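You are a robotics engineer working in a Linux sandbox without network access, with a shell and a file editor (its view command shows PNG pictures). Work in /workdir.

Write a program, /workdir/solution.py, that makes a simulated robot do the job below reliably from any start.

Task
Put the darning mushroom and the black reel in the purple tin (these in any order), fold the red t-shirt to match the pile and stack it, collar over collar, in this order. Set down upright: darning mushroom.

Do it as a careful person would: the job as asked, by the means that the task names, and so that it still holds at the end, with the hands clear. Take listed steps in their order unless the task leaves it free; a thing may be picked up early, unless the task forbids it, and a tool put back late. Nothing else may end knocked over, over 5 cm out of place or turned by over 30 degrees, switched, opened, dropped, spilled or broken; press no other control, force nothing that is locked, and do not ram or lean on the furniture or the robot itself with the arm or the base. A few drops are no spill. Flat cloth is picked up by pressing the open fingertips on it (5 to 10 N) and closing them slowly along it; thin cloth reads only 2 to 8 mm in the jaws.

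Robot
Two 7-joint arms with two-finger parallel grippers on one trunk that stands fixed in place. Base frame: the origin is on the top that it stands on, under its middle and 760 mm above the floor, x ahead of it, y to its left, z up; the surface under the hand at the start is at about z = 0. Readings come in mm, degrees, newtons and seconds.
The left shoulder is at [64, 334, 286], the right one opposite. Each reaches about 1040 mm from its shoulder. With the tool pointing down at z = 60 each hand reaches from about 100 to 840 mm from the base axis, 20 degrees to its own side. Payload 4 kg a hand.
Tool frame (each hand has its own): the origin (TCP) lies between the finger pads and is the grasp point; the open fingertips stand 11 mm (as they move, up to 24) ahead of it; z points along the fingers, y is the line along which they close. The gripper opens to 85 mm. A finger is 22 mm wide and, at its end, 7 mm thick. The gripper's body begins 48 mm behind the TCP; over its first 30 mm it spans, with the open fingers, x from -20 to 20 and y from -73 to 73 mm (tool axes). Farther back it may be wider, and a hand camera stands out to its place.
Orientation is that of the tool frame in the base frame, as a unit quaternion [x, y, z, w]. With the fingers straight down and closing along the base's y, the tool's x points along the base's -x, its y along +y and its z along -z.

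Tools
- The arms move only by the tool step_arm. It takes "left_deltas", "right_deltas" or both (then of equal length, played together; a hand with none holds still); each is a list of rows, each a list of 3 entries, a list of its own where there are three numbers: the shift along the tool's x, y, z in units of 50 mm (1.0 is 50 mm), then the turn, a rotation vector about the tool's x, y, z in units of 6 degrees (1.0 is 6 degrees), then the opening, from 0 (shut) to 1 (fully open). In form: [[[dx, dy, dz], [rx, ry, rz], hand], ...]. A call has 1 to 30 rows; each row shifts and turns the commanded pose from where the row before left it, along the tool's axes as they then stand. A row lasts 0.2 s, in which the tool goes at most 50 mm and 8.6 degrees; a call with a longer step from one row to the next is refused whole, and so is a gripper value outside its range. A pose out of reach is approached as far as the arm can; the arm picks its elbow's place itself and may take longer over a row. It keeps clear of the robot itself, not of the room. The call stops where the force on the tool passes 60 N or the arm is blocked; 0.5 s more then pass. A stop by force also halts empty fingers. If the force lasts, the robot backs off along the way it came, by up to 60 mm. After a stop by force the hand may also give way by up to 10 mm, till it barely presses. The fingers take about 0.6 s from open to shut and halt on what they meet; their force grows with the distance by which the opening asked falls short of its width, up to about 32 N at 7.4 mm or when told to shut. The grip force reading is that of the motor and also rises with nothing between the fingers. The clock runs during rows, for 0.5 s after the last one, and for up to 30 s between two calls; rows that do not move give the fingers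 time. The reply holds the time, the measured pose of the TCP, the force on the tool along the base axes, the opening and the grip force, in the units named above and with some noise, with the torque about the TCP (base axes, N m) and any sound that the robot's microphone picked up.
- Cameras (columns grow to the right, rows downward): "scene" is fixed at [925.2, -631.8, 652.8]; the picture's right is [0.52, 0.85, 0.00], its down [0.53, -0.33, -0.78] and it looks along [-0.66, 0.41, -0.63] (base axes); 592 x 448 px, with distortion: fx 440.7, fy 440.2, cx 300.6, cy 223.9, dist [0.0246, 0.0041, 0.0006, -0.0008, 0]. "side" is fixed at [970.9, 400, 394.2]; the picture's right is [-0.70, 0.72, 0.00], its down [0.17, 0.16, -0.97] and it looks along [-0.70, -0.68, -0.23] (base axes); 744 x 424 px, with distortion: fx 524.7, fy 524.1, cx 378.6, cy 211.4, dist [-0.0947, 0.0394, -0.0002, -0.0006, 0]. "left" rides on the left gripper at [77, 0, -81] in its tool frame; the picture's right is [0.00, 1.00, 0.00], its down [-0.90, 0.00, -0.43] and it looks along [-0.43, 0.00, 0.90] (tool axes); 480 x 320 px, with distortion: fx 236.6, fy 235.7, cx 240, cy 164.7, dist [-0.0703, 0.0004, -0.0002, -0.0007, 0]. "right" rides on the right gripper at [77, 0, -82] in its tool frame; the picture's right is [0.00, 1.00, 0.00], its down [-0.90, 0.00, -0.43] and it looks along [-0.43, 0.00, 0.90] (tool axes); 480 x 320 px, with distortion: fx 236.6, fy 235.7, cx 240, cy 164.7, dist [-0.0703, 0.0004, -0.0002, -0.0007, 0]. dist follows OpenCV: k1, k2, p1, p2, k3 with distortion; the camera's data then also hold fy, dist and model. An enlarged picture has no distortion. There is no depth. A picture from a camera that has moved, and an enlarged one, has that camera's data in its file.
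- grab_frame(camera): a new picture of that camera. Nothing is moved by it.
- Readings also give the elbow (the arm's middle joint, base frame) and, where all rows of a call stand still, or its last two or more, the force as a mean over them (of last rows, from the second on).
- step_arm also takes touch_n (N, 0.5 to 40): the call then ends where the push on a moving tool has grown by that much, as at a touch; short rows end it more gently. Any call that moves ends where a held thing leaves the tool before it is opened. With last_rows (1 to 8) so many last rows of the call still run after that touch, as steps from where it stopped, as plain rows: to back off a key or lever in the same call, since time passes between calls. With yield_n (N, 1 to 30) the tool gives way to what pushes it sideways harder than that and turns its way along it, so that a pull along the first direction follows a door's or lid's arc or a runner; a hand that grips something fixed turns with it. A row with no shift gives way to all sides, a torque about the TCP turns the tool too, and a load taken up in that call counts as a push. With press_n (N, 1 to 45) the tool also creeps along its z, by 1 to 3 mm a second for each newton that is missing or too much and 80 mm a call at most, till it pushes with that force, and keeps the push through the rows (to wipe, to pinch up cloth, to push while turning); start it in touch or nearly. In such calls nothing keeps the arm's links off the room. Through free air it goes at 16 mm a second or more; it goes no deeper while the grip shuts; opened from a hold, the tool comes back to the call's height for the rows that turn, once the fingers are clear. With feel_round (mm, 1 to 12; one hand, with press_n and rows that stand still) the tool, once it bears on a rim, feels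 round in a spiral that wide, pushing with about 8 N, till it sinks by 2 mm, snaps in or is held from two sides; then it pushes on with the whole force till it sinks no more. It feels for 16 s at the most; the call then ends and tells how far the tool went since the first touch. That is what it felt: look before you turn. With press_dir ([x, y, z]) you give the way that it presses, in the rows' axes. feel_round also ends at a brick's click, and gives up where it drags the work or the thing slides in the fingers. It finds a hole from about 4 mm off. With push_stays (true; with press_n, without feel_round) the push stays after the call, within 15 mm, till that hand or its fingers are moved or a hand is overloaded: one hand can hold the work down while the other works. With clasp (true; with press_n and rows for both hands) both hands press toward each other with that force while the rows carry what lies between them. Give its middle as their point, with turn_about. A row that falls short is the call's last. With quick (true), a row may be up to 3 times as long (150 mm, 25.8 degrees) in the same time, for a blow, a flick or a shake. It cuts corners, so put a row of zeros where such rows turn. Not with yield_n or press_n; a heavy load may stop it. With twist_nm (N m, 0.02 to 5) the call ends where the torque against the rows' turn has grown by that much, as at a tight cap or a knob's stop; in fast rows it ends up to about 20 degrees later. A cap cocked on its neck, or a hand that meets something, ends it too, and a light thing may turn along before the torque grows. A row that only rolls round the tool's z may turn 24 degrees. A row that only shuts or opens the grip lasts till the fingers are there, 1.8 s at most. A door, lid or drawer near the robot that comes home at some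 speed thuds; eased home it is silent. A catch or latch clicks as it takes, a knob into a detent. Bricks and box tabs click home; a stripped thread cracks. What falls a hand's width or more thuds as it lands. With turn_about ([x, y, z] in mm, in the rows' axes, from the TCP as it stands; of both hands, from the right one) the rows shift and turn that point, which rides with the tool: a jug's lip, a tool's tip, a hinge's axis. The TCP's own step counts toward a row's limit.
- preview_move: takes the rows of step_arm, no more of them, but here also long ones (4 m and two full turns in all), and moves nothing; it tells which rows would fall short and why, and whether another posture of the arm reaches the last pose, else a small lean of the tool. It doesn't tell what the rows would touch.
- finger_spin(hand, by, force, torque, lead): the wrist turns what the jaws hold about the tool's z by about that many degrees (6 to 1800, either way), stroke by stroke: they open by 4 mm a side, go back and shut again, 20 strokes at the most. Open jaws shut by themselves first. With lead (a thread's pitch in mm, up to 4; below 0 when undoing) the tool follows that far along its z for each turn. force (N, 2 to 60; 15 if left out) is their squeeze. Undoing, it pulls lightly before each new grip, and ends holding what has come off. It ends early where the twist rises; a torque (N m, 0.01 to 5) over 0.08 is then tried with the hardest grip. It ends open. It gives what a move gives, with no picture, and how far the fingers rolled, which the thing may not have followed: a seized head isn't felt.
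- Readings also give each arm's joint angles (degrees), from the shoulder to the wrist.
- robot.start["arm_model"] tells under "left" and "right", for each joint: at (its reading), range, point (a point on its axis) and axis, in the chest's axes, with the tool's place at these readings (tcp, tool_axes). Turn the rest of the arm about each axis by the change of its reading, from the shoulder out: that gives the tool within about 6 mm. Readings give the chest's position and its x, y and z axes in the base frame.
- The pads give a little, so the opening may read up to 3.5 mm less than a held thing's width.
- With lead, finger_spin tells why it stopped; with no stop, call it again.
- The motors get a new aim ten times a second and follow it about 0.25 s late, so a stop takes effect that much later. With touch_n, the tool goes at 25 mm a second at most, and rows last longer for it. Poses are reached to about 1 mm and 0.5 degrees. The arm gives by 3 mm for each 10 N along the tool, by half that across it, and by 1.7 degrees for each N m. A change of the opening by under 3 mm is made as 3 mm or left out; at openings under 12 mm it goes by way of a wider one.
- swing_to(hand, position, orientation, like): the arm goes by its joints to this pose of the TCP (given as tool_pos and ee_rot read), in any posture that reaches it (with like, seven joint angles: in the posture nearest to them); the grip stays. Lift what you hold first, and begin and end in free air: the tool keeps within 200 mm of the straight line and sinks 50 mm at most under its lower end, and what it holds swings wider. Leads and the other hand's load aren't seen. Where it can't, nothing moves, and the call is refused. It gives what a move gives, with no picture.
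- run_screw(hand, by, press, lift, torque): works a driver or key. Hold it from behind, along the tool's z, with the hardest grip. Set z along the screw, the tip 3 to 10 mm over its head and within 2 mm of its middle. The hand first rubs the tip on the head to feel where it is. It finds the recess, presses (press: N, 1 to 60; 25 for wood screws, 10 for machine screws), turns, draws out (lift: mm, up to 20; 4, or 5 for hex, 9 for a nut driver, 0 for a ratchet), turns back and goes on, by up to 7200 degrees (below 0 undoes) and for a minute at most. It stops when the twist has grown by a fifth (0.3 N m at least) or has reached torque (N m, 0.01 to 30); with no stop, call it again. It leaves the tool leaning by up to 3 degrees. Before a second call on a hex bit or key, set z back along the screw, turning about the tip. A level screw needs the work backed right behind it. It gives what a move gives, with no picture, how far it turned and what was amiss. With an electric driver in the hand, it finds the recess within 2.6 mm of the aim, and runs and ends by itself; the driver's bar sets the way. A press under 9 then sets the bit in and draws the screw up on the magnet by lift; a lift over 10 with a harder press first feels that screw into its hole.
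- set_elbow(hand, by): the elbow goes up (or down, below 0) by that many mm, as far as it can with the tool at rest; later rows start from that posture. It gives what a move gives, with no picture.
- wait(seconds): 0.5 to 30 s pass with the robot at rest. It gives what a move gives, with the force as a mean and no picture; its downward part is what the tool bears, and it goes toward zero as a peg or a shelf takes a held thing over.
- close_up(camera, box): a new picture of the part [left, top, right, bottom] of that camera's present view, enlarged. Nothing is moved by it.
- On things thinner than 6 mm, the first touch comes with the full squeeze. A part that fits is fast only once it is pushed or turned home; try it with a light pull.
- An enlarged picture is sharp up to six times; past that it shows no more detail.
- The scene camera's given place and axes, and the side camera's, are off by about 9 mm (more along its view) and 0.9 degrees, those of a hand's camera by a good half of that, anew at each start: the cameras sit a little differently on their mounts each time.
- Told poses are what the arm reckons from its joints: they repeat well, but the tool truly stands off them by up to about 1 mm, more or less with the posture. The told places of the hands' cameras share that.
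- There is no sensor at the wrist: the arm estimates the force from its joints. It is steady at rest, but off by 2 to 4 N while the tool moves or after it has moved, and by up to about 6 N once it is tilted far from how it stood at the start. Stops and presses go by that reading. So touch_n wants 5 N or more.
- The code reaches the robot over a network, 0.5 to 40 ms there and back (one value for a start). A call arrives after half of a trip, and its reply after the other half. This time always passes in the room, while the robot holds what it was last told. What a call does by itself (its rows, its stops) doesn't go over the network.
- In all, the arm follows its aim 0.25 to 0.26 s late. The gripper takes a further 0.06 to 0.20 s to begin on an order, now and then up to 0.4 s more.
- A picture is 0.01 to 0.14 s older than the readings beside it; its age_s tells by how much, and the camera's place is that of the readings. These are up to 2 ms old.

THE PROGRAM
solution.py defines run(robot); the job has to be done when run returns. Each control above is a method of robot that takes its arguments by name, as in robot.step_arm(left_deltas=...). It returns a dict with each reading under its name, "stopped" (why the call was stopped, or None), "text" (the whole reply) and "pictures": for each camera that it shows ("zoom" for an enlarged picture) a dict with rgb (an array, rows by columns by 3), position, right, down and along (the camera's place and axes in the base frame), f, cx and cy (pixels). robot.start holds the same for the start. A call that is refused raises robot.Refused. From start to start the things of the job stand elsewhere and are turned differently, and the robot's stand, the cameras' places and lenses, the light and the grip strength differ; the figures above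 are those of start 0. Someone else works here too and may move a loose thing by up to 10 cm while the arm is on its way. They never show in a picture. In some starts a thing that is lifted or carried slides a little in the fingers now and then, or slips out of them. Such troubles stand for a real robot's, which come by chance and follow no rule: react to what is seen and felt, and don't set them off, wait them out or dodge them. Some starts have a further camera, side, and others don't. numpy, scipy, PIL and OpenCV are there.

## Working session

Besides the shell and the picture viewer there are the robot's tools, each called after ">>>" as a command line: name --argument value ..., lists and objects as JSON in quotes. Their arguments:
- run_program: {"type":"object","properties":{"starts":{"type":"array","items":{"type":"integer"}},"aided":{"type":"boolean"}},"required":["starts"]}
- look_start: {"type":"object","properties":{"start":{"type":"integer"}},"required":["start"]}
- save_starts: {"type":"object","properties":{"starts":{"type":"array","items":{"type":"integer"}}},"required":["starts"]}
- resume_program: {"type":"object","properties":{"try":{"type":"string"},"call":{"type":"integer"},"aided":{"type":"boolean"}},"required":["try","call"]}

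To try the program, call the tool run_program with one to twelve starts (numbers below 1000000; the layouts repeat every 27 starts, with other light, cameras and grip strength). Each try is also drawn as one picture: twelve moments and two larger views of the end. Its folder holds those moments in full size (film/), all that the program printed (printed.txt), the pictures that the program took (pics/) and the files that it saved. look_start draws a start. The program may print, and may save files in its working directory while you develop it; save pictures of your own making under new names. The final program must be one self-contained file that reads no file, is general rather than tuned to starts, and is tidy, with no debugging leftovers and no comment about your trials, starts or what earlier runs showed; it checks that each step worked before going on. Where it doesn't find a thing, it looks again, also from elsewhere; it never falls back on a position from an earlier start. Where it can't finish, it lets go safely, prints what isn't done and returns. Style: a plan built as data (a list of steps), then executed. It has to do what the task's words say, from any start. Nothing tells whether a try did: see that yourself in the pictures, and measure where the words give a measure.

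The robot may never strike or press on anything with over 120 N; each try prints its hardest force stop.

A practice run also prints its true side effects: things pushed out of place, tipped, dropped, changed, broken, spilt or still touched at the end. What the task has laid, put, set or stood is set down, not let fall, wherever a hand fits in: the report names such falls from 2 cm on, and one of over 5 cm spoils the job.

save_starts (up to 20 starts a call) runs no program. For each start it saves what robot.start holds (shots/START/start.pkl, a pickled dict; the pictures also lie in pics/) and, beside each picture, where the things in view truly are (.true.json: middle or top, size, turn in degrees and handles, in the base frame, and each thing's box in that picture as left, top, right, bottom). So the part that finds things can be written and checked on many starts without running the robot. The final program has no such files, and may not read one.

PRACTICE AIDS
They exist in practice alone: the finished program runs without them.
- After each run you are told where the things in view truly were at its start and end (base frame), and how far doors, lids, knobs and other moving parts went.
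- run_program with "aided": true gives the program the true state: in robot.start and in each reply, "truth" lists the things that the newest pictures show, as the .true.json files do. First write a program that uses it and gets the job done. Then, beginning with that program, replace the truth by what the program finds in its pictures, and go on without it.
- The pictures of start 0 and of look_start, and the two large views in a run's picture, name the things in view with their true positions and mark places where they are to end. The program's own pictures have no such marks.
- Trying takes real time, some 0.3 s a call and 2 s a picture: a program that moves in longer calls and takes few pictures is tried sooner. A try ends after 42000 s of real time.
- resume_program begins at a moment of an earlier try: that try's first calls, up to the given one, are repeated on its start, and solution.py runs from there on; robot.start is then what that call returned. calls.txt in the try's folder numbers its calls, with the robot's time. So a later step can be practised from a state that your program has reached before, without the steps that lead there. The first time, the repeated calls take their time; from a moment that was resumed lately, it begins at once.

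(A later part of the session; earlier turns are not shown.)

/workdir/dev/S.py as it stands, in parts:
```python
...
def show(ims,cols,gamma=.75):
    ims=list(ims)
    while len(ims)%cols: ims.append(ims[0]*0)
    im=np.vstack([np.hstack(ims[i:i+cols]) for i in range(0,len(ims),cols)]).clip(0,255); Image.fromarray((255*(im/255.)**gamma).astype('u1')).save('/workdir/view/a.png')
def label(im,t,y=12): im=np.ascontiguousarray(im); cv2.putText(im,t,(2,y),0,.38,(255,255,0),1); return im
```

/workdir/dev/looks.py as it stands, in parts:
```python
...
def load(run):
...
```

```bash
cd /workdir; python3 dev/story.py 015; ls runs/015_start0 | tr '\n' ' ' | cut -c1-200; grep -n "STEP stack" -A70 runs/015_start0/log.txt | cut -c1-230 | head -90
```

```text
0: |23 c4s |29 c6 |39 L5 F c7 |51 L1 c2 |64 L3 c4 |76 L0 B OK(r0.65,e5.8) <side1> |78 c8 |88 <side-1> |89 c0s |96 c0s |102 <hem> |103 c2 |113 <stack> |116 c4 |128 #not_of_the_pile's_size |134 c3s |140 c8 |150 L4 F! c8 |162 L0 B no(r1.71,e18.0) c4
1: |23 c5s |29 c4 |39 L4 B c7 |50 L7 F c16 |61 L2 c8 |71 L0 B OK(r0.57,e18.0) <side1> |76 c6 |86 <side-1> |87 c1 |98 <hem> |99 #_hem_lies_out_of_reach |102 c3s #_come_into_the_fingers |107 c4s |113 c2 |123 c2 |134 L8 B c9 |145 L0 F c11 |159 L0 F c8
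2: |23 c4s |29 c0 |42 L5 F c6 |56 L1 c4 |66 L3 B c7 |80 L0 B no(r2.32,e18.0) c8 |94 L0 B no(r1.34,e16.3) c7 |108 L3 c8 |121 L0 B no(r1.62,e13.0) c4 |135 L0 B OK(r0.85,e6.3) <side1> |140 c0 |150 <side-1> |154 c5 |165 <hem> |166 c6 #_not_where_it_was_seen <hem> |171 c6 #_not_where_it_was_seen <hem> |176 #not_of_the_pile's_size |179 c5s |187 c0
3: |24 c5s |32 c10 |43 L4 F c6s |50 c8 |62 L2 c8 |73 L5 B c18 |84 L1 c10 |97 L9 B c7 |111 L0 B no(r1.47,e9.2) c10 |125 L0 B OK(r0.97,e9.4) <side1> |130 c8 |140 <side-1> |143 c3s |150 c0s |157 <hem> |158 #ed_shirt_is_not_square |161 c1s |167 c6
4: |23 c4s |29 c4 |39 L5 F c7 |53 L1 c3 |66 L0 B no(r0.90,e18.0) c15 |80 L2 c2 |93 L3 c4 |106 L3 c5 |116 L0 B OK(r0.47,e6.7) <side1> |121 c0s |127 c2s |133 c0s |139 <side-1> |140 c0s |147 c0s |153 <hem> |154 c2 |164 <stack> |168 c6
5: |23 c5s |29 c0 |39 L4 F c3 |53 L0 B no(r1.56,e9.2) c8 |64 L0 B OK(r0.99,e9.3) <side1> |68 c2s |77 c0s |86 <side-1> |90 c4 |101 <hem> |102 c5 #_come_into_the_fingers <hem> |108 #ed_shirt_is_not_square |111 c4s #_come_into_the_fingers |116 c4s #_come_into_the_fingers |121 c4s |127 c0 |137 c3 |147 L8 B c11
6: |26 c5s |32 c3 |42 L4 B c9 |53 L0 F c12 |64 L0 F c11 |78 L0 F c10 |92 L0 F c11 |106 L0 F c10 |120 L0 F c11 |134 L0 F c11 |148 L0 F c10 |162 L0 F c10 |173 L0 F c11
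7: |23 c6s |29 c2 |39 L4 B c6 |53 L0 F c8 |67 L0 B no(r2.05,e14.7) c10 |81 L0 B no(r1.74,e13.5) c7 |95 L9 B c7 |109 L0 B no(r2.00,e18.0) c6 |123 L0 B no(r1.81,e18.0) c6 |137 L0 B OK(r1.73,e18.0) <side1> |142 c1 |153 c0s |161 <side-1> |163 c2 |173 <hem> |174 c16
8: #s_now_the_measured_one |29 c5s |35 c4 |48 L2 c4 |59 L3 c6 |72 L0 B OK(r0.64,e5.1) <side1> |77 c7 |87 <side-1> |90 c0s |96 c0s |102 <hem> |103 c7 |113 <stack> |116 c5 |127 #not_of_the_pile's_size |130 c3s |136 c3 |146 L4 c5 |156 L0 F c21 |170 L0 B no(r1.61,e18.0) c13
11: |26 c5s |32 c1 |42 c7 |52 L3 B c10 |66 L2 c15 |76 L2 c7 |88 L2 c6 |101 L2 c4 |111 L3 c1 |121 c4s |127 c0
12: |23 c4s |29 c8 #_come_into_the_fingers |35 c3s |42 c5 |52 L4 B c12 |66 L0 B OK(r0.94,e18.0) <side1> |71 c3 |82 <side-1> |84 c0s |90 c0s |97 c0s |103 <hem> |104 #_hem_lies_out_of_reach |107 c5s |114 c5 |124 L4 c10 |134 L3 c5 |145 L3 c6
16: |23 c6s |29 c3 |39 L4 B c0 |53 L0 B no(r0.99,e18.0) c9 |67 L0 F c8 |81 L2 c8 |94 L0 B OK(r0.66,e18.0) <side1> |99 c7 |111 <side-1> |114 c1 |124 <hem> |127 #_hem_lies_out_of_reach |132 c6s |138 c1 |148 L5 F c0
calls.txt desk.note film film.png log.txt p000_cal_left.pkl p001_cal_right.pkl p002_cal_left.pkl p003_cal_right.pkl p004_start_scene.pkl p005_things_left.pkl p006_things_zleft.pkl p007_things_zleft.pk
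254:STEP stack
255-  . pile t=450.6 swing [12s] l [559 330 420 0 7 0] F[2 0 0] g30.0 j[0 21 1 55 0 97 0] like[0 21 0 55 0 97 0]
256-  . pile t=453.5 swing [10s] r [413 33 283 -51 8 -10] F[1 0 -2] g40.4 j[59 30 8 69 9 85 -103] like[54 30 0 68 0 85 -104]
257-NECK p115_pile_zright.pkl 0.016 true face 
258-NECK p115_pile_zright.pkl 0.205 true face 
259-  . look t=456.4 swing [9s] r [650 -267 252 -58 7 -11] F[-1 1 -1] g40.4 j[17 37 9 61 7 78 -70] like[13 37 0 61 0 78 -72]
260-LOOK p116_look_right.pkl t=456.4 wall=5434 spread 0.23 truth [[766, -294, 7], [736, -243, 18], [674, -294, 12], [701, -337, 25], [755, -248, 2]] 0.25 45.0
261-FOLDED 218 [[212, -86], [438, 87]] pile [[-192, -468], [52, -271]] area 353 ridges 0.61
262-   -> [400, -496] 33 [[212, -86], [437, 87]] fill 0.91
263-CHOSE cost 3.8 span 0 left [696, -212] in -147 -> [341, -7, 72] right [755, -352] in -132 -> [452, -108, 74] stroke -132 cpu 0.2
264-  . ready t=458.7 swing [7s] r [779 -340 180 -42 13 -14] F[-1 1 -1] g40.4 j[8 53 7 44 9 71 -49] like[6 53 0 44 0 71 -48]
265-  . ready t=462.0 swing [11s] l [721 -204 180 -57 13 -41] F[1 0 -1] g30.0 j[22 62 -20 43 -16 46 38] like[28 60 0 44 0 49 29]
266-  . ready t=463.2 n3 [5s] l [722 -204 78 -57 14 -41] F[2 -1 -2] g52.0 j[20 68 -23 49 -17 35 45] | r [779 -339 73 -42 6 -20] F[-1 1 -2] g52.4 j[12 67 11 36 12 74 -52] 
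267-  PREVIEW 18 every row is in reach
268-CORR p117_pinch_left.pkl [8, 2]
269-CORR p118_pinch_right.pkl [10, 2]
270-  . pinch t=464.2 n1 [3s] l [729 -201 79 -57 14 -41] F[0 -1 0] g52.0 j[20 69 -23 46 -17 36 45] | r [790 -337 74 -42 6 -20] F[-1 1 -2] g52.4 j[11 69 11 30 11 78 -52] 
271-  . pinch t=467.8 n15 [48s] l [729 -202 10 -57 14 -41] F[0 1 3] g52.0 j[20 75 -25 46 -17 31 49] | r [790 -337 5 -42 6 -20] F[-1 0 1] g52.4 j[12 73 11 34 11 70 -54] 
272-  . pinch t=469.5 n6 [63s] l [708 -215 17 -57 14 -41] F[3 0 -2] g2.3 j[21 73 -25 51 -17 28 48] | r [773 -355 13 -42 6 -20] F[1 1 -2] g2.9 j[11 69 11 42 12 66 -53] 
273-  . carry t=475.9 n29 [225s] l [341 -8 72 -32 5 -3] F[1 0 0] g2.3 j[61 30 13 112 -8 33 -12] | r [452 -108 75 -17 -17 5] F[0 1 -1] g2.9 j[15 44 -11 87 -4 64 -38] 
274-  . letgo t=479.1 n11 [129s] l [313 -39 138 -32 5 -3] F[1 0 -1] g30.4 j[69 24 16 106 -6 45 -19] | r [424 -138 141 -17 -17 5] F[0 0 -2] g29.6 j[12 34 -12 91 -5 70 -37] 
275-  . look t=480.2 n1 [3s] l [312 -39 180 -32 5 -3] F[1 0 -1] g30.4 j[70 21 17 102 -5 52 -20] 
276-  . look t=482.3 swing [8s] l [398 15 307 -42 10 -9] F[0 -1 -2] g30.4 j[42 11 -1 91 0 65 -1] like[43 11 0 91 0 65 -1]
277-  . look t=484.9 swing [9s] r [427 -232 420 15 0 0] F[0 1 -2] g29.6 j[14 10 -1 71 0 100 0] like[15 10 0 71 0 100 0]
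278-  . look t=485.8 n1 [3s] l [398 16 307 -42 10 -9] F[0 -1 -1] g40.4 j[42 11 -1 91 1 65 -2] | r [427 -232 420 15 0 0] F[0 1 -2] g29.6 j[14 10 -1 71 0 100 0] 
279-  . look t=487.5 swing [5s] l [399 43 387 -39 10 -8] F[-1 0 0] g40.4 j[40 7 0 81 0 78 -1] like[40 7 0 81 0 79 -1]
280-  . look t=488.5 swing [3s] l [395 46 386 -40 10 -8] F[1 -1 -1] g40.4 j[40 7 0 82 0 78 -1] like[40 7 0 82 0 78 -1]
281-LOOK p128_look_left.pkl t=488.5 wall=5973 spread 0.23 truth [[479, -101, 76], [556, 51, 66], [479, 73, 97], [497, 112, 35], [338, 74, 42]] 0.27 112.0
282-FOLDED 218 [[175, -140], [413, 91]] pile [[-82, -91], [156, 140]] area 349 ridges 0.76
283-## stack the shirt on the pile: the folded shirt is not of the pile's size
284-  . recover t=489.6 n1 [3s] r [427 -231 420 15 0 0] F[0 0 -2] g41.6 j[14 10 -1 71 0 100 0] 
285-  . look t=491.6 swing [7s] l [390 35 250 -24 12 -5] F[1 -1 1] g40.4 j[45 11 0 102 6 55 -24] like[45 11 0 102 0 55 -21]
286-  . look t=494.1 swing [7s] l [377 81 326 -39 14 -15] F[1 -1 -1] g40.4 j[36 -3 2 105 -5 58 6] like[35 -3 0 105 0 58 5]
287-  . look t=496.4 swing [7s] l [409 37 411 -39 10 -8] F[0 1 -2] g40.4 j[39 9 -1 75 0 83 -1] like[40 9 0 74 0 83 -1]
288-  . look t=497.4 swing [3s] l [397 46 411 -39 10 -9] F[1 0 -1] g40.4 j[39 7 -1 77 0 82 -1] like[40 7 0 77 0 83 -1]
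289-LOOK p134_look_left.pkl t=497.4 wall=6006 spread 0.29 truth [[479, -101, 76], [556, 51, 66], [479, 73, 97], [497, 112, 35], [338, 74, 42]] 0.27 112.0
290-LIE None
291-CHOSE None cpu 0.0
292-TRY drags
293-CHOSE cost 3.2 span 0 right [464, -106] in 151 -> [612, -93, 10] stroke 60 cpu 0.1
294-  . ready t=505.5 swing [29s] r [485 -111 180 -119 3 5] F[0 0 -1] g41.6 j[25 25 1 95 -4 56 -141] like[25 25 0 95 0 55 -143]
295-  . ready t=506.4 n2 [3s] r [484 -111 119 -119 3 5] F[-1 1 -2] g41.6 j[25 30 1 100 -5 46 -140] 
296-  PREVIEW 24 every row is in reach
297-CORR p135_pinch_right.pkl [-24, 18]
298-  . pinch t=507.4 n1 [3s] r [461 -93 120 -119 3 5] F[1 0 -1] g41.6 j[29 28 1 103 -5 44 -143] 
299-  . pinch t=511.0 n14 [98s] r [461 -92 55 -118 3 6] F[-2 1 2] g39.6 j[27 35 -1 107 -6 34 -142] 
300-  ! stopped in row 14 (right hand): the force on the tool changed by as much as was asked; the commanded pose now lies on the row's line, as far along as the tool got
301-  . pinch t=512.9 n6 [94s] r [446 -85 56 -119 3 5] F[2 -1 3] g3.2 j[30 34 0 108 -6 33 -144] 
302-  . carry t=518.8 n26 [188s] r [327 -558 532 -36 13 -12] F[0 2 -3] g3.2 j[11 -7 41 68 9 100 -3] 
303-  . carry t=524.5 n26 [191s] r [610 -94 8 -30 0 0] F[-1 0 -1] g3.2 j[35 57 24 71 -24 57 -38] 
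304-  . letgo t=527.7 n11 [97s] r [627 -65 74 -30 0 0] F[-1 1 -3] g30.0 j[36 55 25 61 -22 69 -42] 
305-  . look t=529.0 n3 [4s] r [628 -65 178 -30 0 0] F[0 0 -2] g30.0 j[35 50 27 51 -20 83 -44] 
306-  . look t=532.4 swing [10s] r [442 -280 246 -27 12 -6] F[1 0 -3] g30.0 j[26 5 12 110 9 55 -45] like[15 6 0 110 0 55 -42]
307-  . look t=533.3 n1 [3s] r [442 -280 246 -27 12 -6] F[1 1 -3] g40.0 j[26 5 12 110 9 55 -45] 
308-LOOK p140_look_right.pkl t=533.3 wall=6738 spread 0.36 truth [[619, -67, 2], [542, -306, 50], [446, -478, 9], [420, -352, 26], [372, -408, 16]] 0.38 53.0
309-LIE None
310-CHOSE cost 7.5 span 470 left [608, -84] in -150 -> [756, -242, 17] right [410, -481] in 99 -> [756, -712, 19] stroke 0 cpu 0.5
311-  . ready t=536.9 swing [11s] l [628 -79 180 -59 10 -5] F[1 0 0] g40.4 j[36 50 -1 49 2 70 22] like[37 50 0 48 0 70 23]
312-  . ready t=541.5 swing [15s] r [409 -501 180 10 -6 -1] F[0 1 -1] g40.0 j[-23 21 1 101 3 63 32] like[-23 21 0 101 0 63 33]
313-  . ready t=542.8 n3 [4s] l [627 -79 68 -60 3 -5] F[1 0 -1] g40.4 j[33 61 -3 46 0 67 25] | r [408 -501 68 10 -6 -1] F[0 0 -1] g40.0 j[-23 32 1 110 4 44 30] 
314-  PREVIEW 20 every row is in reach
315-CORR p141_pinch_left.pkl [7, 4]
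316-CORR p142_pinch_right.pkl [1, 1]
317-  . pinch t=543.9 n1 [3s] l [635 -74 69 -59 3 -5] F[1 -1 -1] g40.4 j[33 61 -3 45 0 68 25] | r [409 -500 69 10 -6 -1] F[-1 0 -2] g40.0 j[-22 32 1 109 4 44 30] 
318-  . pinch t=547.4 n14 [62s] l [635 -75 2 -59 3 -5] F[0 0 2] g40.4 j[33 66 -3 48 0 61 26] | r [410 -500 4 10 -6 -1] F[-1 1 3] g40.4 j[-22 39 2 112 4 34 30] 
319-  ! stopped in row 14 (right hand): the force on the tool changed by as much as was asked; the commanded pose now lies on the row's line, as far along as the tool got
320-  . pinch t=548.1 n1 [24s] l [635 -75 1 -60 3 -5] F[0 0 3] g40.4 j[33 66 -3 47 0 62 25] 
321-  . pinch t=549.1 n2 [29s] r [409 -500 3 10 -5 -1] F[0 2 10] g40.8 j[-22 39 2 112 4 33 30] 
322-  . pinch t=550.8 n6 [59s] l [621 -83 3 -59 3 -5] F[2 1 4] g1.6 j[34 65 -3 50 0 60 24] | r [407 -485 5 9 -5 -1] F[1 -3 10] g2.0 j[-20 38 2 114 4 32 28] 
323-  . stretch t=552.2 n4 [45s] l [619 -84 89 -60 3 -5] F[0 0 -2] g1.6 j[34 60 -3 45 0 71 24] | r [404 -483 91 9 -6 -1] F[0 1 -3] g2.0 j[-20 28 1 111 3 46 28] 
324-  . stretch t=553.1 n2 [38s] l [624 -77 90 -60 3 -5] F[0 -2 -1] g1.6 j[34 59 -3 46 0 70 24] | r [401 -491 91 9 -6 -1] F[1 1 -2] g2.0 j[-22 28 2 111 4 46 30] 
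```

```bash
cd /workdir; cat > dev/pics.py <<'E'
# pics.py RUN start:n,n,... [start:n..] : raw pictures side by side (480x320 each)
import sys; sys.path.insert(0,'/workdir/dev')
from S import *
ims=[]; W=int(os.environ.get('W',400)); H=W*2//3
for a in sys.argv[2:]:
    s,ns=a.split(':')
    for n in ns.split(','):
        f=glob.glob(f'/workdir/runs/{sys.argv[1]}_start{s}/p{int(n):03d}_*.pkl')[0]; p=pickle.load(open(f,'rb')); im=p['rgb'].astype('f4')
        if 'scene' in f and os.environ.get('CROP'):
            l,t,w=map(int,os.environ['CROP'].split(',')); im=im[t:t+w*2//3,l:l+w]
        im=im*min(3,120/np.percentile(im,75))
        ims.append(label(cv2.resize(im,(W,H),interpolation=cv2.INTER_AREA if im.shape[1]>W else cv2.INTER_CUBIC).clip(0,255).astype('u1'),s+' '+os.path.basename(f)[:-4]))
show(ims,int(os.environ.get('C',4)),.8)
E
python3 dev/pics.py 015 0:116,117,118,119,120,121,122,123,124,125,126,128
```

```text
(no output)
```

View /workdir/view/a.png

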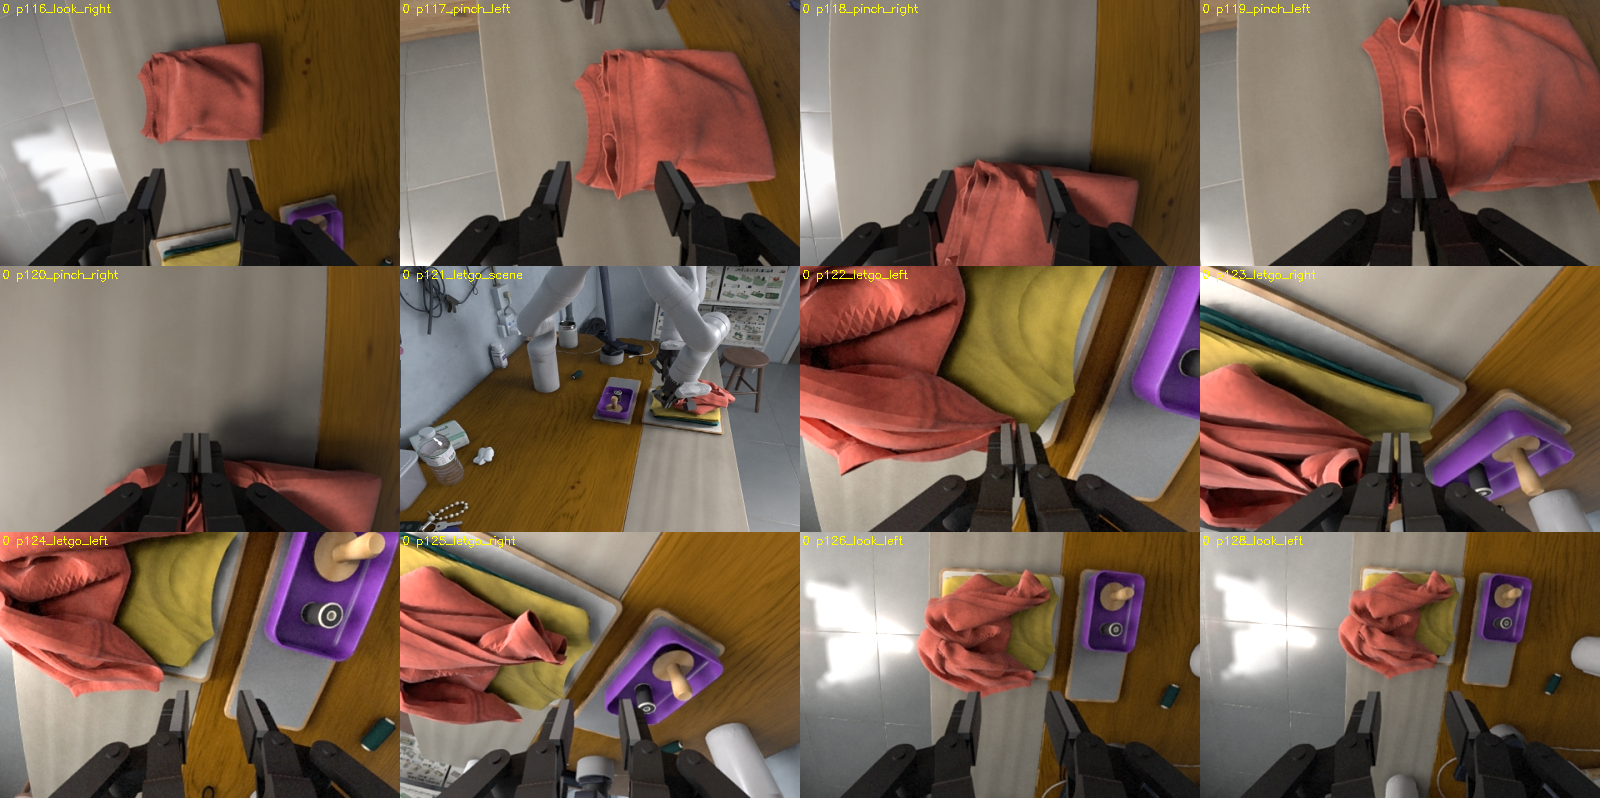

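```bash
cd /workdir; ls runs | tr '\n' ' '; echo; ls /tmp/src_* -d; ls runs/011_start11 | tr '\n' ' ' | tail -c 900; echo; grep -n "STEP stack" -A45 runs/011_start11/log.txt | cut -c1-200 | head -60; grep -l "STEP stack" runs/*/log.txt
```

```text
003_start1 004_start1 005_start1 005_start16 005_start2 005_start6 006_start1 006_start10 006_start16 006_start2 006_start21 006_start22 006_start23 006_start5 006_start6 006_start7 007_start1 007_start10 007_start16 007_start2 007_start21 007_start22 007_start23 007_start5 007_start6 007_start7 008_start23 009_start16 010_start0 010_start1 010_start11 010_start13 010_start16 010_start19 010_start25 010_start3 010_start4 010_start5 010_start8 010_start9 011_start0 011_start1 011_start11 011_start12 011_start2 011_start3 011_start4 011_start5 011_start6 011_start7 011_start8 011_start9 012_start0 012_start1 012_start2 012_start3 012_start4 012_start5 013_start11 013_start12 013_start6 013_start7 013_start8 013_start9 014_start0 014_start1 014_start10 014_start11 014_start16 014_start2 014_start21 014_start3 014_start4 014_start5 014_start6 014_start7 015_start0 015_start1 015_start11 015_start12 015_start16 015_start2 015_start3 015_start4 015_start5 015_start6 015_start7 015_start8 
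/tmp/src_015
/tmp/src_before_014
nch_right.pkl p219_pinch_left.pkl p220_pinch_right.pkl p221_letgo_scene.pkl p222_letgo_left.pkl p223_letgo_right.pkl p224_letgo_left.pkl p225_letgo_right.pkl p226_look_right.note p226_look_right.pkl p227_look_right.note p227_look_right.pkl p228_pinch_left.note p228_pinch_left.pkl p229_pinch_right.note p229_pinch_right.pkl p230_pinch_left.pkl p231_pinch_right.pkl p232_letgo_scene.pkl p233_letgo_left.pkl p234_letgo_right.pkl p235_letgo_left.pkl p236_letgo_right.pkl p237_pile_left.pkl p238_pile_zleft.pkl p239_look_right.note p239_look_right.pkl p240_pinch_left.note p240_pinch_left.pkl p241_pinch_right.note p241_pinch_right.pkl p242_pinch_left.pkl p243_pinch_right.pkl p244_letgo_scene.pkl p245_letgo_left.pkl p246_letgo_right.pkl p247_letgo_left.pkl p248_letgo_right.pkl p249_look_left.pkl p250_look_left.note p250_look_left.pkl p251_end_scene.pkl p252_end_side.pkl pics printed.txt solution.py 
303:STEP stack
304-  . pile t=267.5 n13 [16s] l [387 28 362 69 5 12] e2 F[1 1 -2] g39.5 j[43 24 -14 64 17 100 -122] | r [504 -371 150 -87 0 6] e3 F[1 0 -1] g30.0 j[-31 31 -32 96 12 58 -91]
305-  . look t=271.7 n17 [11s] l [414 -24 420 -45 0 -7] e4 F[2 2 -2] g39.5 j[22 28 -41 50 15 101 -10] | r [316 -269 252 -88 1 -13] e2 F[2 -2 0] g38.8 j[-11 2 -40 113 13 72 -121]
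306-LOOK p239_look_right.pkl t=271.7 wall=3294 spread 0.26 truth [[496, -330, 30], [479, -300, 20], [445, -326, 14], [460, -291, 11], [533, -311, 2]] 0.27 50.0
307-CHOSE cost 1.4 span 0 left [350, -251] in 3 -> [495, 139, 76] right [359, -379] in 3 -> [503, 11, 73] stroke 4 cpu 0.1
308-  . pinch t=275.6 n12 [10s] l [330 -257 75 -87 15 -5] e1 F[0 2 -1] g39.5 j[56 54 -34 71 48 59 -13] | r [339 -372 80 -87 13 37] e2 F[0 0 0] g38.8 j[-52 32 -4 130 -44 48 0]
309-CORR p240_pinch_left.pkl [-10, 3]
310-CORR p241_pinch_right.pkl [-2, -5]
311-  . pinch t=277.8 n4 [46s] l [320 -254 5 -87 15 -5] e2 F[0 4 5] g39.5 j[58 59 -30 75 52 52 -19] | r [337 -377 10 -87 13 37] e2 F[-2 0 2] g38.8 j[-55 45 -7 131 -51 37 12]
312-  . pinch t=279.8 n5 [74s] l [338 -254 12 -87 15 -5] e1 F[-1 1 1] g6.8 j[56 59 -31 74 51 53 -16] | r [355 -376 17 -87 13 37] e3 F[-4 0 4] g7.2 j[-52 44 -7 129 -51 39 8]
313-  . carry t=286.7 n30 [268s] l [495 139 76 -88 1 -30] e3 F[2 0 -1] g4.2 j[-33 55 -61 107 30 35 53] | r [503 11 73 -88 -1 12] e2 F[-2 1 2] g7.2 j[32 42 1 88 -16 46 -108]
314-  . letgo t=289.2 n9 [82s] l [526 141 146 -88 1 -30] e1 F[2 2 -1] g30.4 j[-36 52 -68 98 26 46 54] | r [534 13 143 -88 -1 12] e2 F[-1 0 0] g30.0 j[32 39 3 77 -15 59 -109]
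315-  . look t=293.4 n18 [14s] l [411 121 306 -81 2 -13] e2 F[2 0 -2] g39.5 j[-33 22 -76 94 14 70 38] | r [493 -80 420 30 7 0] e2 F[-1 0 -2] g30.0 j[24 24 -16 53 11 99 -6]
316-  . look t=294.9 n4 [4s] l [395 117 386 -83 2 -13] e2 F[0 2 -2] g39.5 j[-35 19 -80 82 10 84 39] | r [389 -140 420 30 0 0] e2 F[0 0 1] g30.0 j[17 10 -17 70 3 100 -3]
317-LOOK p250_look_left.pkl t=294.9 wall=3806 spread 0.31 truth [[351, -28, 24], [339, 114, 57], [363, 76, 57], [373, 53, 71], [301, 42, 52]] 0.31 88.0
318-## not done: put the black reel in the tin
319-END t 294.9 wall 3808
runs/011_start11/log.txt
runs/011_start12/log.txt
runs/011_start3/log.txt
runs/015_start0/log.txt
runs/015_start4/log.txt
runs/015_start8/log.txt
```

```bash
cd /workdir; for s in 11 12 3; do grep -A30 "STEP stack" runs/011_start$s/log.txt | grep -E "LOOK|CHOSE|n5|carry|##" | cut -c1-220; done; python3 dev/pics.py 011 11:239,242,243,244,245,246,247,250; grep -n "def stack_move" -A22 runs/011_start11/solution.py || grep -n "def stack" -A25 runs/011_start11/solution.py
```

```text
LOOK p239_look_right.pkl t=271.7 wall=3294 spread 0.26 truth [[496, -330, 30], [479, -300, 20], [445, -326, 14], [460, -291, 11], [533, -311, 2]] 0.27 50.0
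CHOSE cost 1.4 span 0 left [350, -251] in 3 -> [495, 139, 76] right [359, -379] in 3 -> [503, 11, 73] stroke 4 cpu 0.1
  . pinch t=279.8 n5 [74s] l [338 -254 12 -87 15 -5] e1 F[-1 1 1] g6.8 j[56 59 -31 74 51 53 -16] | r [355 -376 17 -87 13 37] e3 F[-4 0 4] g7.2 j[-52 44 -7 129 -51 39 8]
  . carry t=286.7 n30 [268s] l [495 139 76 -88 1 -30] e3 F[2 0 -1] g4.2 j[-33 55 -61 107 30 35 53] | r [503 11 73 -88 -1 12] e2 F[-2 1 2] g7.2 j[32 42 1 88 -16 46 -108]
LOOK p250_look_left.pkl t=294.9 wall=3806 spread 0.31 truth [[351, -28, 24], [339, 114, 57], [363, 76, 57], [373, 53, 71], [301, 42, 52]] 0.31 88.0
## not done: put the black reel in the tin
LOOK p121_look_right.pkl t=317.3 wall=4791 spread 0.28 truth [[756, -417, 18], [761, -324, 5], [703, -402, 14], [729, -412, 12], [760, -317, 2]] 0.27 49.0
CHOSE cost 1.6 span 0 left [592, -357] in 23 -> [457, 89, 73] right [638, -476] in 23 -> [551, 3, 75] stroke 48 cpu 0.1
  . pinch t=325.5 n5 [82s] l [593 -367 16 -67 25 -22] e1 F[-4 1 -1] g8.5 j[60 73 15 38 -7 37 12] | r [632 -464 14 -67 6 22] e2 F[1 -1 5] g8.0 j[-26 56 0 72 -27 58 -25]
  . carry t=332.0 n29 [222s] l [457 89 73 -40 9 -8] e3 F[0 -2 1] g7.5 j[40 30 14 114 -23 27 32] | r [551 3 75 -40 -18 16] e3 F[-3 0 3] g7.5 j[19 59 -9 55 -15 77 -60]
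LOOK p131_look_left.pkl t=338.0 wall=5269 spread 0.30 truth [[525, -120, 2], [365, -45, 61], [429, -42, 66], [451, -97, 52], [347, -78, 51]] 0.32 86.0
## all steps are done
LOOK p249_look_right.pkl t=626.9 wall=8218 spread 0.28 truth [[779, -397, 11], [744, -285, 11], [697, -354, 19], [676, -388, 10], [790, -324, 2]] 0.26 50.0
CHOSE cost 1.4 span 0 left [601, -349] in 26 -> [463, 95, 73] right [662, -462] in 26 -> [554, 5, 75] stroke 45 cpu 0.1
  . pinch t=633.5 n5 [45s] l [603 -355 17 -64 29 -26] e1 F[0 -1 3] g4.9 j[64 71 26 50 -27 25 22] | r [654 -453 13 -64 8 17] e1 F[0 1 1] g3.4 j[-22 55 1 73 -25 53 -26]
  . carry t=640.0 n29 [174s] l [463 95 73 -47 8 -9] e2 F[1 -1 0] g4.2 j[36 30 11 113 -21 28 38] | r [554 5 75 -47 -16 17] e1 F[-2 0 -1] g3.4 j[18 57 -9 60 -16 73 -64]
1152:def stack_move(frame, edges, top, desk):
1153-    """Lifts the folded shirt by its crease and lays it on the pile, collar end first, which turns it face up."""
1154-    holds, length, pile = end_holds(frame, edges, 8), top - np.mean(edges), desk.pile
1155-    line = Frame(pile.at(length / 2 - INSET), -pile.axis)
1156-    course = laying_course(holds, 2 * FOLD_HOLD, line, -1, length - INSET, PILE_TOP + 10)
1157-    return Move(holds, course, 28 * pile.axis, corners_of(pile, *desk.pile_size))
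1158-
1159-
1160-class ClothHands:
1161-    """Plans and makes moves with cloth in one hand or both."""
1162-
1163-    def __init__(self, eyes):
1164-        self.eyes, self.arms, self.planner = eyes, eyes.arms, eyes.planner
1165-        self.thicknesses = []
1166-
1167-    def grips(self, hand, hold):
1168-        """The best few ways for a hand to take this hold, with its camera on either side: cost, hold and yaw."""
1169-        grips, bearing = [], self.planner.bearing(hand, hold.spot)
1170-        for side in (90, -90):
1171-            options = []
1172-            for cost, variant in hold.variants():
1173-                yaw = bearing + wrap(heading(variant.inward) + side - bearing)
1174-                options.append((cost + self.planner.fit({hand: variant.aim(yaw)})[1], cost, variant, yaw))
```

View /workdir/view/a.png

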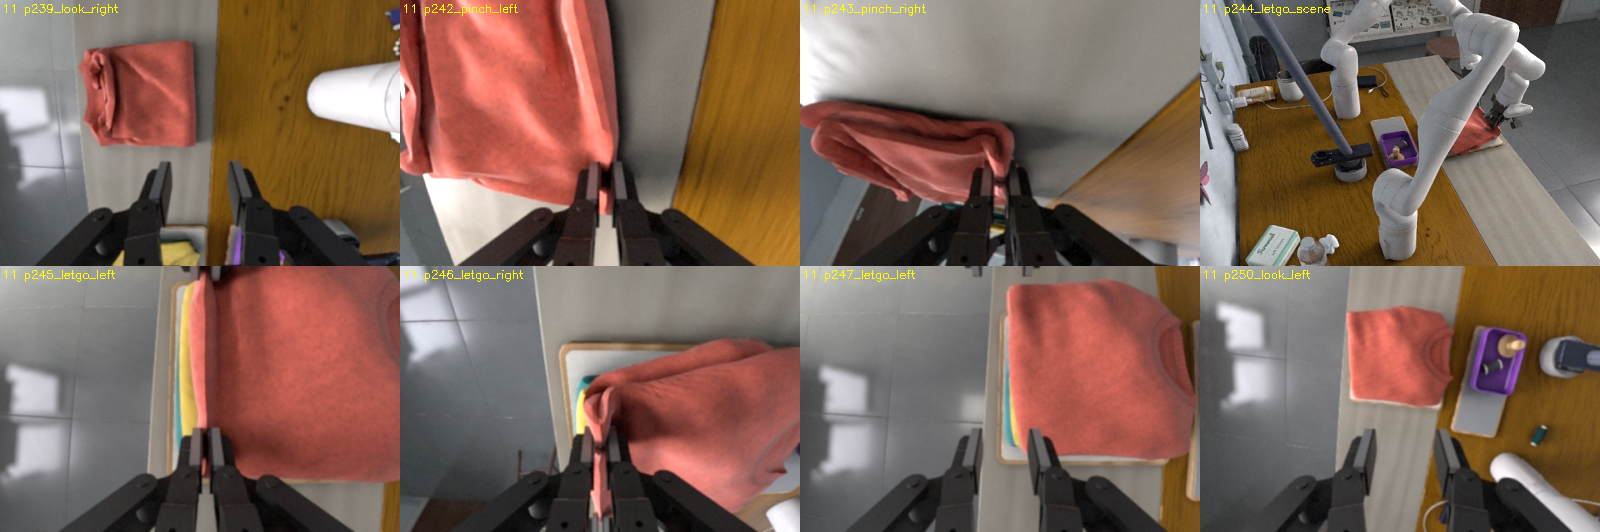

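```bash
cd /workdir; ls runs/011_start12 runs/011_start3 | grep -E "p(12[1-9]|13.|249|25.|26.).*pkl" | tr '\n' ' '; python3 dev/pics.py 011 12:121,124,127,131 3:249,252,255,259; cp view/a.png view/b.png; python3 dev/pics.py 015 8:116,119,120,127 4:168,169,171,172; python3 -c "
from PIL import Image
a=Image.open('/workdir/view/a.png');b=Image.open('/workdir/view/b.png');c=Image.new('RGB',(1600,a.height+b.height));c.paste(b,(0,0));c.paste(a,(0,b.height));c.save('/workdir/view/a.png')"; for s in 8 4; do grep -A25 "STEP stack" runs/015_start$s/log.txt | grep -E "pinch|carry" | cut -c1-220; done
```

```text
p121_look_right.pkl p122_pinch_left.pkl p123_pinch_right.pkl p124_pinch_left.pkl p125_pinch_right.pkl p126_letgo_scene.pkl p127_letgo_left.pkl p128_letgo_right.pkl p129_letgo_left.pkl p130_letgo_right.pkl p131_look_left.pkl p132_end_scene.pkl p133_end_side.pkl p121_pinch_left.pkl p122_pinch_right.pkl p123_pinch_left.pkl p124_pinch_right.pkl p125_letgo_scene.pkl p126_letgo_left.pkl p127_letgo_right.pkl p128_letgo_left.pkl p129_letgo_right.pkl p130_look_right.pkl p131_look_right.pkl p132_look_right.pkl p133_face_zright.pkl p134_pinch_left.pkl p135_pinch_right.pkl p136_pinch_left.pkl p137_pinch_right.pkl p138_letgo_scene.pkl p139_letgo_left.pkl p249_look_right.pkl p250_pinch_left.pkl p251_pinch_right.pkl p252_pinch_left.pkl p253_pinch_right.pkl p254_letgo_scene.pkl p255_letgo_left.pkl p256_letgo_right.pkl p257_end_scene.pkl p258_end_side.pkl CORR p117_pinch_left.pkl [5, 6]
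CORR p118_pinch_right.pkl [6, -1]
  . pinch t=460.5 n1 [3s] l [725 -237 79 -63 12 -48] F[2 -1 -2] g52.0 j[20 73 -27 42 -22 37 57] | r [791 -374 75 -48 8 -25] F[1 1 1] g52.5 j[12 68 14 36 14 73 -59] 
  . pinch t=463.9 n14 [52s] l [726 -237 11 -63 12 -48] F[1 3 3] g52.0 j[20 80 -29 41 -22 33 62] | r [793 -374 7 -48 8 -25] F[1 1 3] g52.8 j[12 72 14 38 14 66 -61] 
  . pinch t=466.3 n6 [110s] l [705 -247 17 -63 12 -48] F[3 0 -2] g3.1 j[20 77 -29 47 -23 29 61] | r [774 -390 14 -48 8 -25] F[2 0 2] g3.1 j[12 68 14 46 14 62 -61] 
  . carry t=470.4 n16 [160s] l [547 117 282 -47 8 -15] F[2 -1 -1] g2.9 j[15 21 -1 83 -13 64 35] | r [647 6 283 -32 14 13] F[-1 2 -1] g3.1 j[25 38 -4 56 -2 68 -60] 
  . carry t=473.9 n15 [149s] l [338 -10 71 -44 4 -4] F[1 0 -2] g2.9 j[59 30 11 112 -9 32 2] | r [444 -115 75 -29 -21 12] F[-1 0 1] g3.1 j[9 45 -13 88 -10 65 -42] 
CORR p169_pinch_left.pkl [6, 2]
CORR p170_pinch_right.pkl [10, -4]
  . pinch t=676.9 n1 [3s] l [705 -185 80 -56 17 -46] F[-1 0 0] g51.9 j[12 66 -33 65 -20 20 56] | r [790 -311 75 -41 10 -24] F[0 1 0] g51.9 j[17 66 16 39 12 70 -57] 
  . pinch t=680.2 n14 [51s] l [706 -185 11 -56 17 -46] F[-1 0 4] g51.9 j[11 74 -37 64 -19 15 61] | r [791 -311 7 -41 10 -24] F[0 0 4] g51.9 j[18 71 16 41 12 64 -59] 
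  . pinch t=682.0 n6 [70s] l [685 -198 17 -56 17 -46] F[1 1 0] g3.3 j[12 73 -37 67 -19 12 60] | r [775 -329 14 -41 11 -24] F[0 0 2] g7.3 j[18 67 16 50 13 59 -59] 
  . carry t=689.0 n30 [299s] l [322 12 71 -40 5 -4] F[-1 0 -1] g2.9 j[55 28 5 117 -2 30 -10] | r [437 -84 75 -25 -21 10] F[1 1 1] g7.3 j[14 45 -11 86 -11 66 -42] Traceback (most recent call last):
  File "/workdir/dev/pics.py", line 8, in <module>
    f=glob.glob(f'/workdir/runs/{sys.argv[1]}_start{s}/p{int(n):03d}_*.pkl')[0]; p=pickle.load(open(f,'rb')); im=p['rgb'].astype('f4')
      ~~~~~~~~~~~~~~~~~~~~~~~~~~~~~~~~~~~~~~~~~~~~~~~~~~~~~~~~~~~~~~~~~~~~~~^^^
IndexError: list index out of range
```

View /workdir/view/a.png

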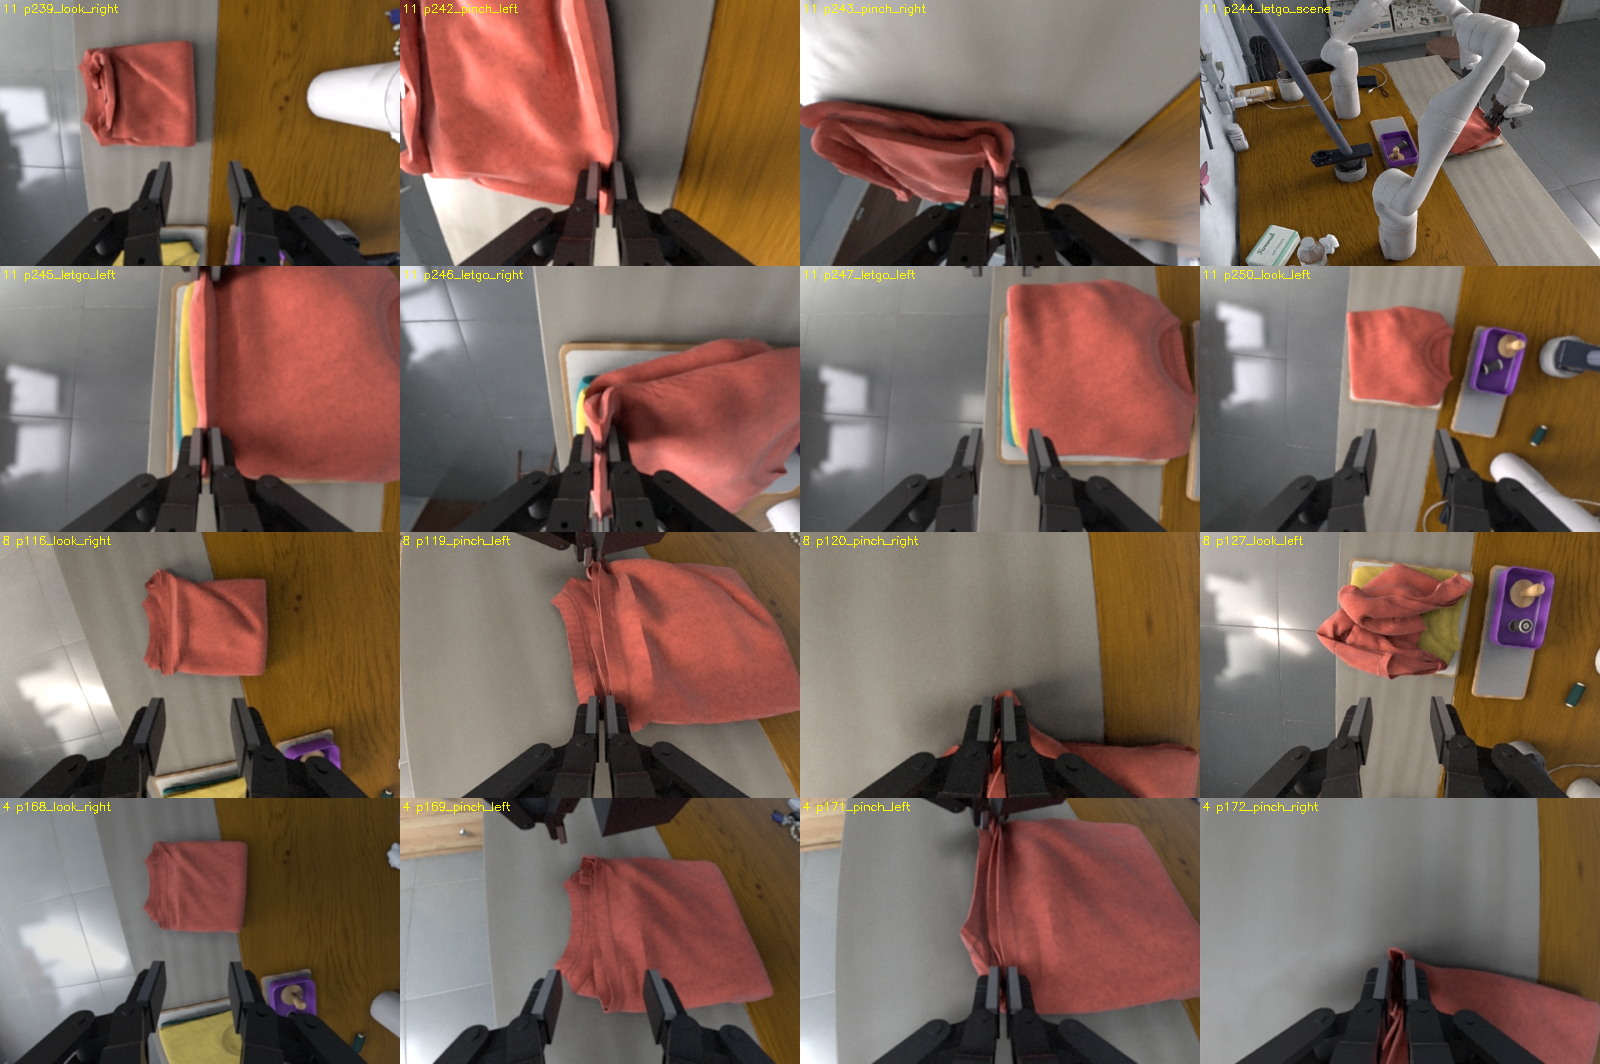

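```bash
cd /workdir; python3 dev/pics.py 011 12:121,124,127,131,132,133 3:249,255
```

```text
(no output)
```

View /workdir/view/a.png

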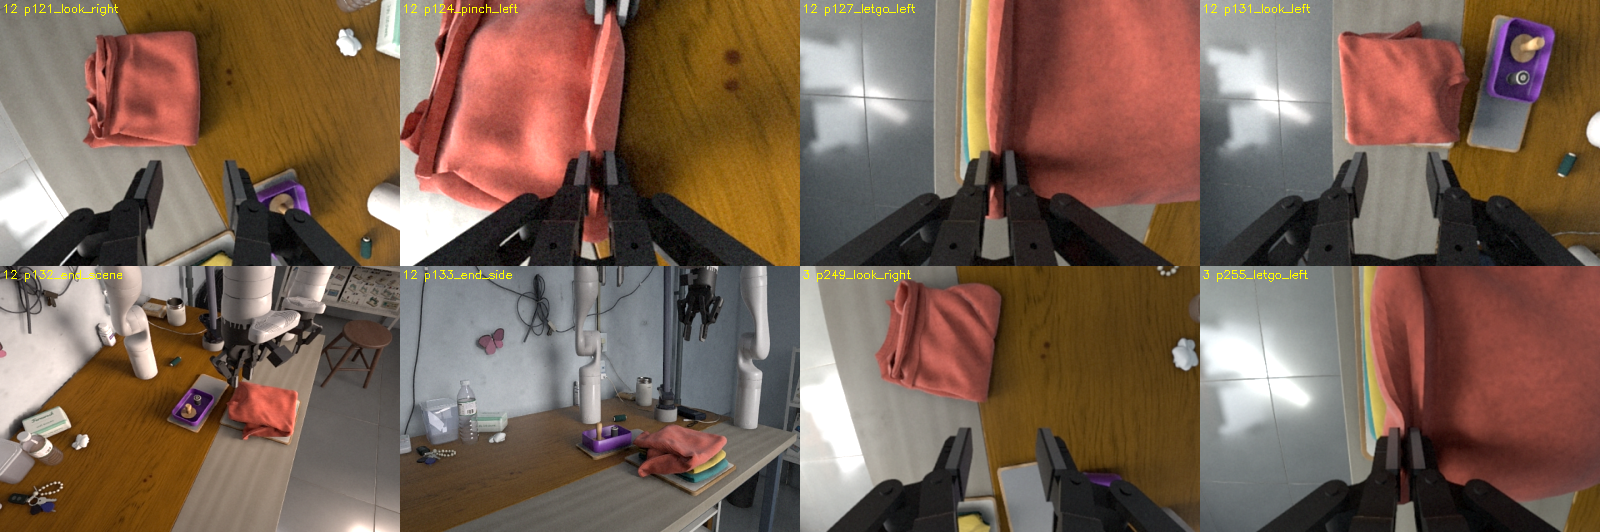

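```bash
cd /workdir; grep -E "^(LIE|CHOSE|STRETCH|DESK|PLACER|NOT)" runs/015_start6/log.txt | cut -c1-200 | head -24; python3 dev/looks.py 015 1,2,6,7,16,5; cat /tmp/h2.py /tmp/h3.py
```

```text
DESK [408, 277] 1 [213, 178] true [404.0, 280.0, 40.0] 91.0 places 991
PLACER cpu 36.9 least 13.6
LIE None
CHOSE None cpu 0.0
CHOSE cost 5.2 span 0 right [327, -46] in -132 -> [283, -559, 12] stroke -90 cpu 0.2
LIE None
CHOSE cost 3.0 span 470 left [315, -110] in -100 -> [499, 84, 10] right [286, -557] in 51 -> [499, -386, 10] stroke 0 cpu 0.3
STRETCH 470 -> 470
LIE (4, [628, -3], -140, 2.4, [('hem', -1), ('cuff', 1), ('cuff', -1)])
CHOSE cost 9.0 span 339 left [235, -57] in -35 -> [224, 92, 13] right [525, 71] in -85 -> [54, -202, 16] stroke 150 cpu 1.5
STRETCH 339 -> 335
LIE (0, [117, -304], 41, 1.6, [('hem', 1), ('hem', -1), ('cuff', 1), ('cuff', -1)])
CHOSE cost 12.0 span 339 left [217, 76] in -25 -> [224, 92, 13] right [54, -185] in -84 -> [54, -202, 20] stroke 150 cpu 1.7
STRETCH 339 -> 339
LIE (0, [132, -317], 42, 3.5, [('hem', 1), ('cuff', 1)])
CHOSE cost 11.1 span 339 left [226, 71] in -98 -> [224, 92, 15] right [64, -209] in -48 -> [54, -202, 16] stroke 150 cpu 0.5
STRETCH 339 -> 339
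LIE (0, [131, -309], 41, 2.0, [('hem', 1), ('cuff', 1), ('cuff', -1)])
CHOSE cost 10.2 span 339 left [234, 73] in -93 -> [224, 92, 14] right [60, -191] in -49 -> [54, -202, 16] stroke 150 cpu 1.1
STRETCH 339 -> 339
LIE (0, [137, -307], 43, 1.3, [('hem', 1), ('hem', -1), ('cuff', 1), ('cuff', -1)])
CHOSE cost 10.6 span 339 left [232, 77] in -99 -> [224, 92, 15] right [63, -192] in -47 -> [54, -202, 16] stroke 150 cpu 1.5
STRETCH 339 -> 339
LIE (0, [145, -307], 45, 1.7, [('hem', 1), ('hem', -1), ('cuff', 1), ('cuff', -1)])
160
import sys; sys.path.insert(0,'/workdir/dev')
from t_place import *
def setup2(i,run='014'):
    st=pickle.load(open(f'/workdir/shots/{i}/start.pkl','rb')); pl=S.Planner(st); r=f'/workdir/runs/{run}_start{i}'
    N=pickle.load(open(r+'/desk.note','rb')); d=S.Desk.__new__(S.Desk); d.eyes=types.SimpleNamespace(planner=pl,arms=None); d.pile=S.Frame(*N['pile']); d.pile_size=N['size']
    d.sheet=S.Sheet(N['corner']+800,800,4.); d.clearances=N['clear'].astype('f4'); d.places=N['places']; pl.heights=d.heights; return d,S.ClothHands(d.eyes)
if __name__=='__main__':
  d,H=setup2(int(sys.argv[1])); P=S.Placer.__new__(S.Placer); P.desk,P.hands,P.planner=d,H,H.planner
  ys=np.arange(-330,121,30); print('          ',*['%5d'%y for y in ys])
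  for a in range(-60,61,15):
    for x in map(int,sys.argv[2].split(',')):
        row=[]
        for y in ys:
            fr=S.Frame(d.pile.at(x-404,y-280),S.toward(S.heading(d.pile.axis)+a)); sc=P.side_cost(fr)
            if sc>4: row.append('    .'); continue
            m=H.choose([S.hem_move(fr,(0,0),440)],40); s=H.choose([S.stack_move(fr,(433,433),212,440,d)],40)
            row.append('%2s/%-2s'%tuple('--' if k is None else round(k.cost) for k in (m,s)))
        if any('/' in r for r in row): print('a%4d x%4d'%(a,x),*row)
import sys; sys.path.insert(0,'/tmp'); from h2 import *
for i in map(int,sys.argv[1:]):
    d,H=setup2(i); t=time.time(); P=S.Placer(d,H); print('start',i,'cpu',round(time.time()-t),'least',round(P.least_cost,1))
    a0=S.heading(d.pile.axis); I=lambda v:np.rint(v).astype(int).tolist(); D=lambda p:I(d.pile.local(p)+[404,280]); A=lambda v:I(S.wrap(S.heading(v)-a0))
    c=lambda m:m and round(m.cost,1)
    for r in sorted(P.relays,key=lambda r:P.rankings[r][0][0])[:4]:
        k,fr=P.rankings[r][0]; res=r.result(fr)
        print('  ',' '.join(f'{n[0]}{s:+d}' for n,s in r.pair),'f%+d'%r.face,'rank %.1f'%k,'shirt',D(res.origin),A(res.axis),*(('quick %.1f'%P.folding_cost(res),'side %.1f'%P.side_cost(res),c(H.choose([S.hem_move(res,(0,0),440)],99)),c(H.choose([S.stack_move(res,(433,433),212,440,d)],99))) if r.finishes else ()))
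```

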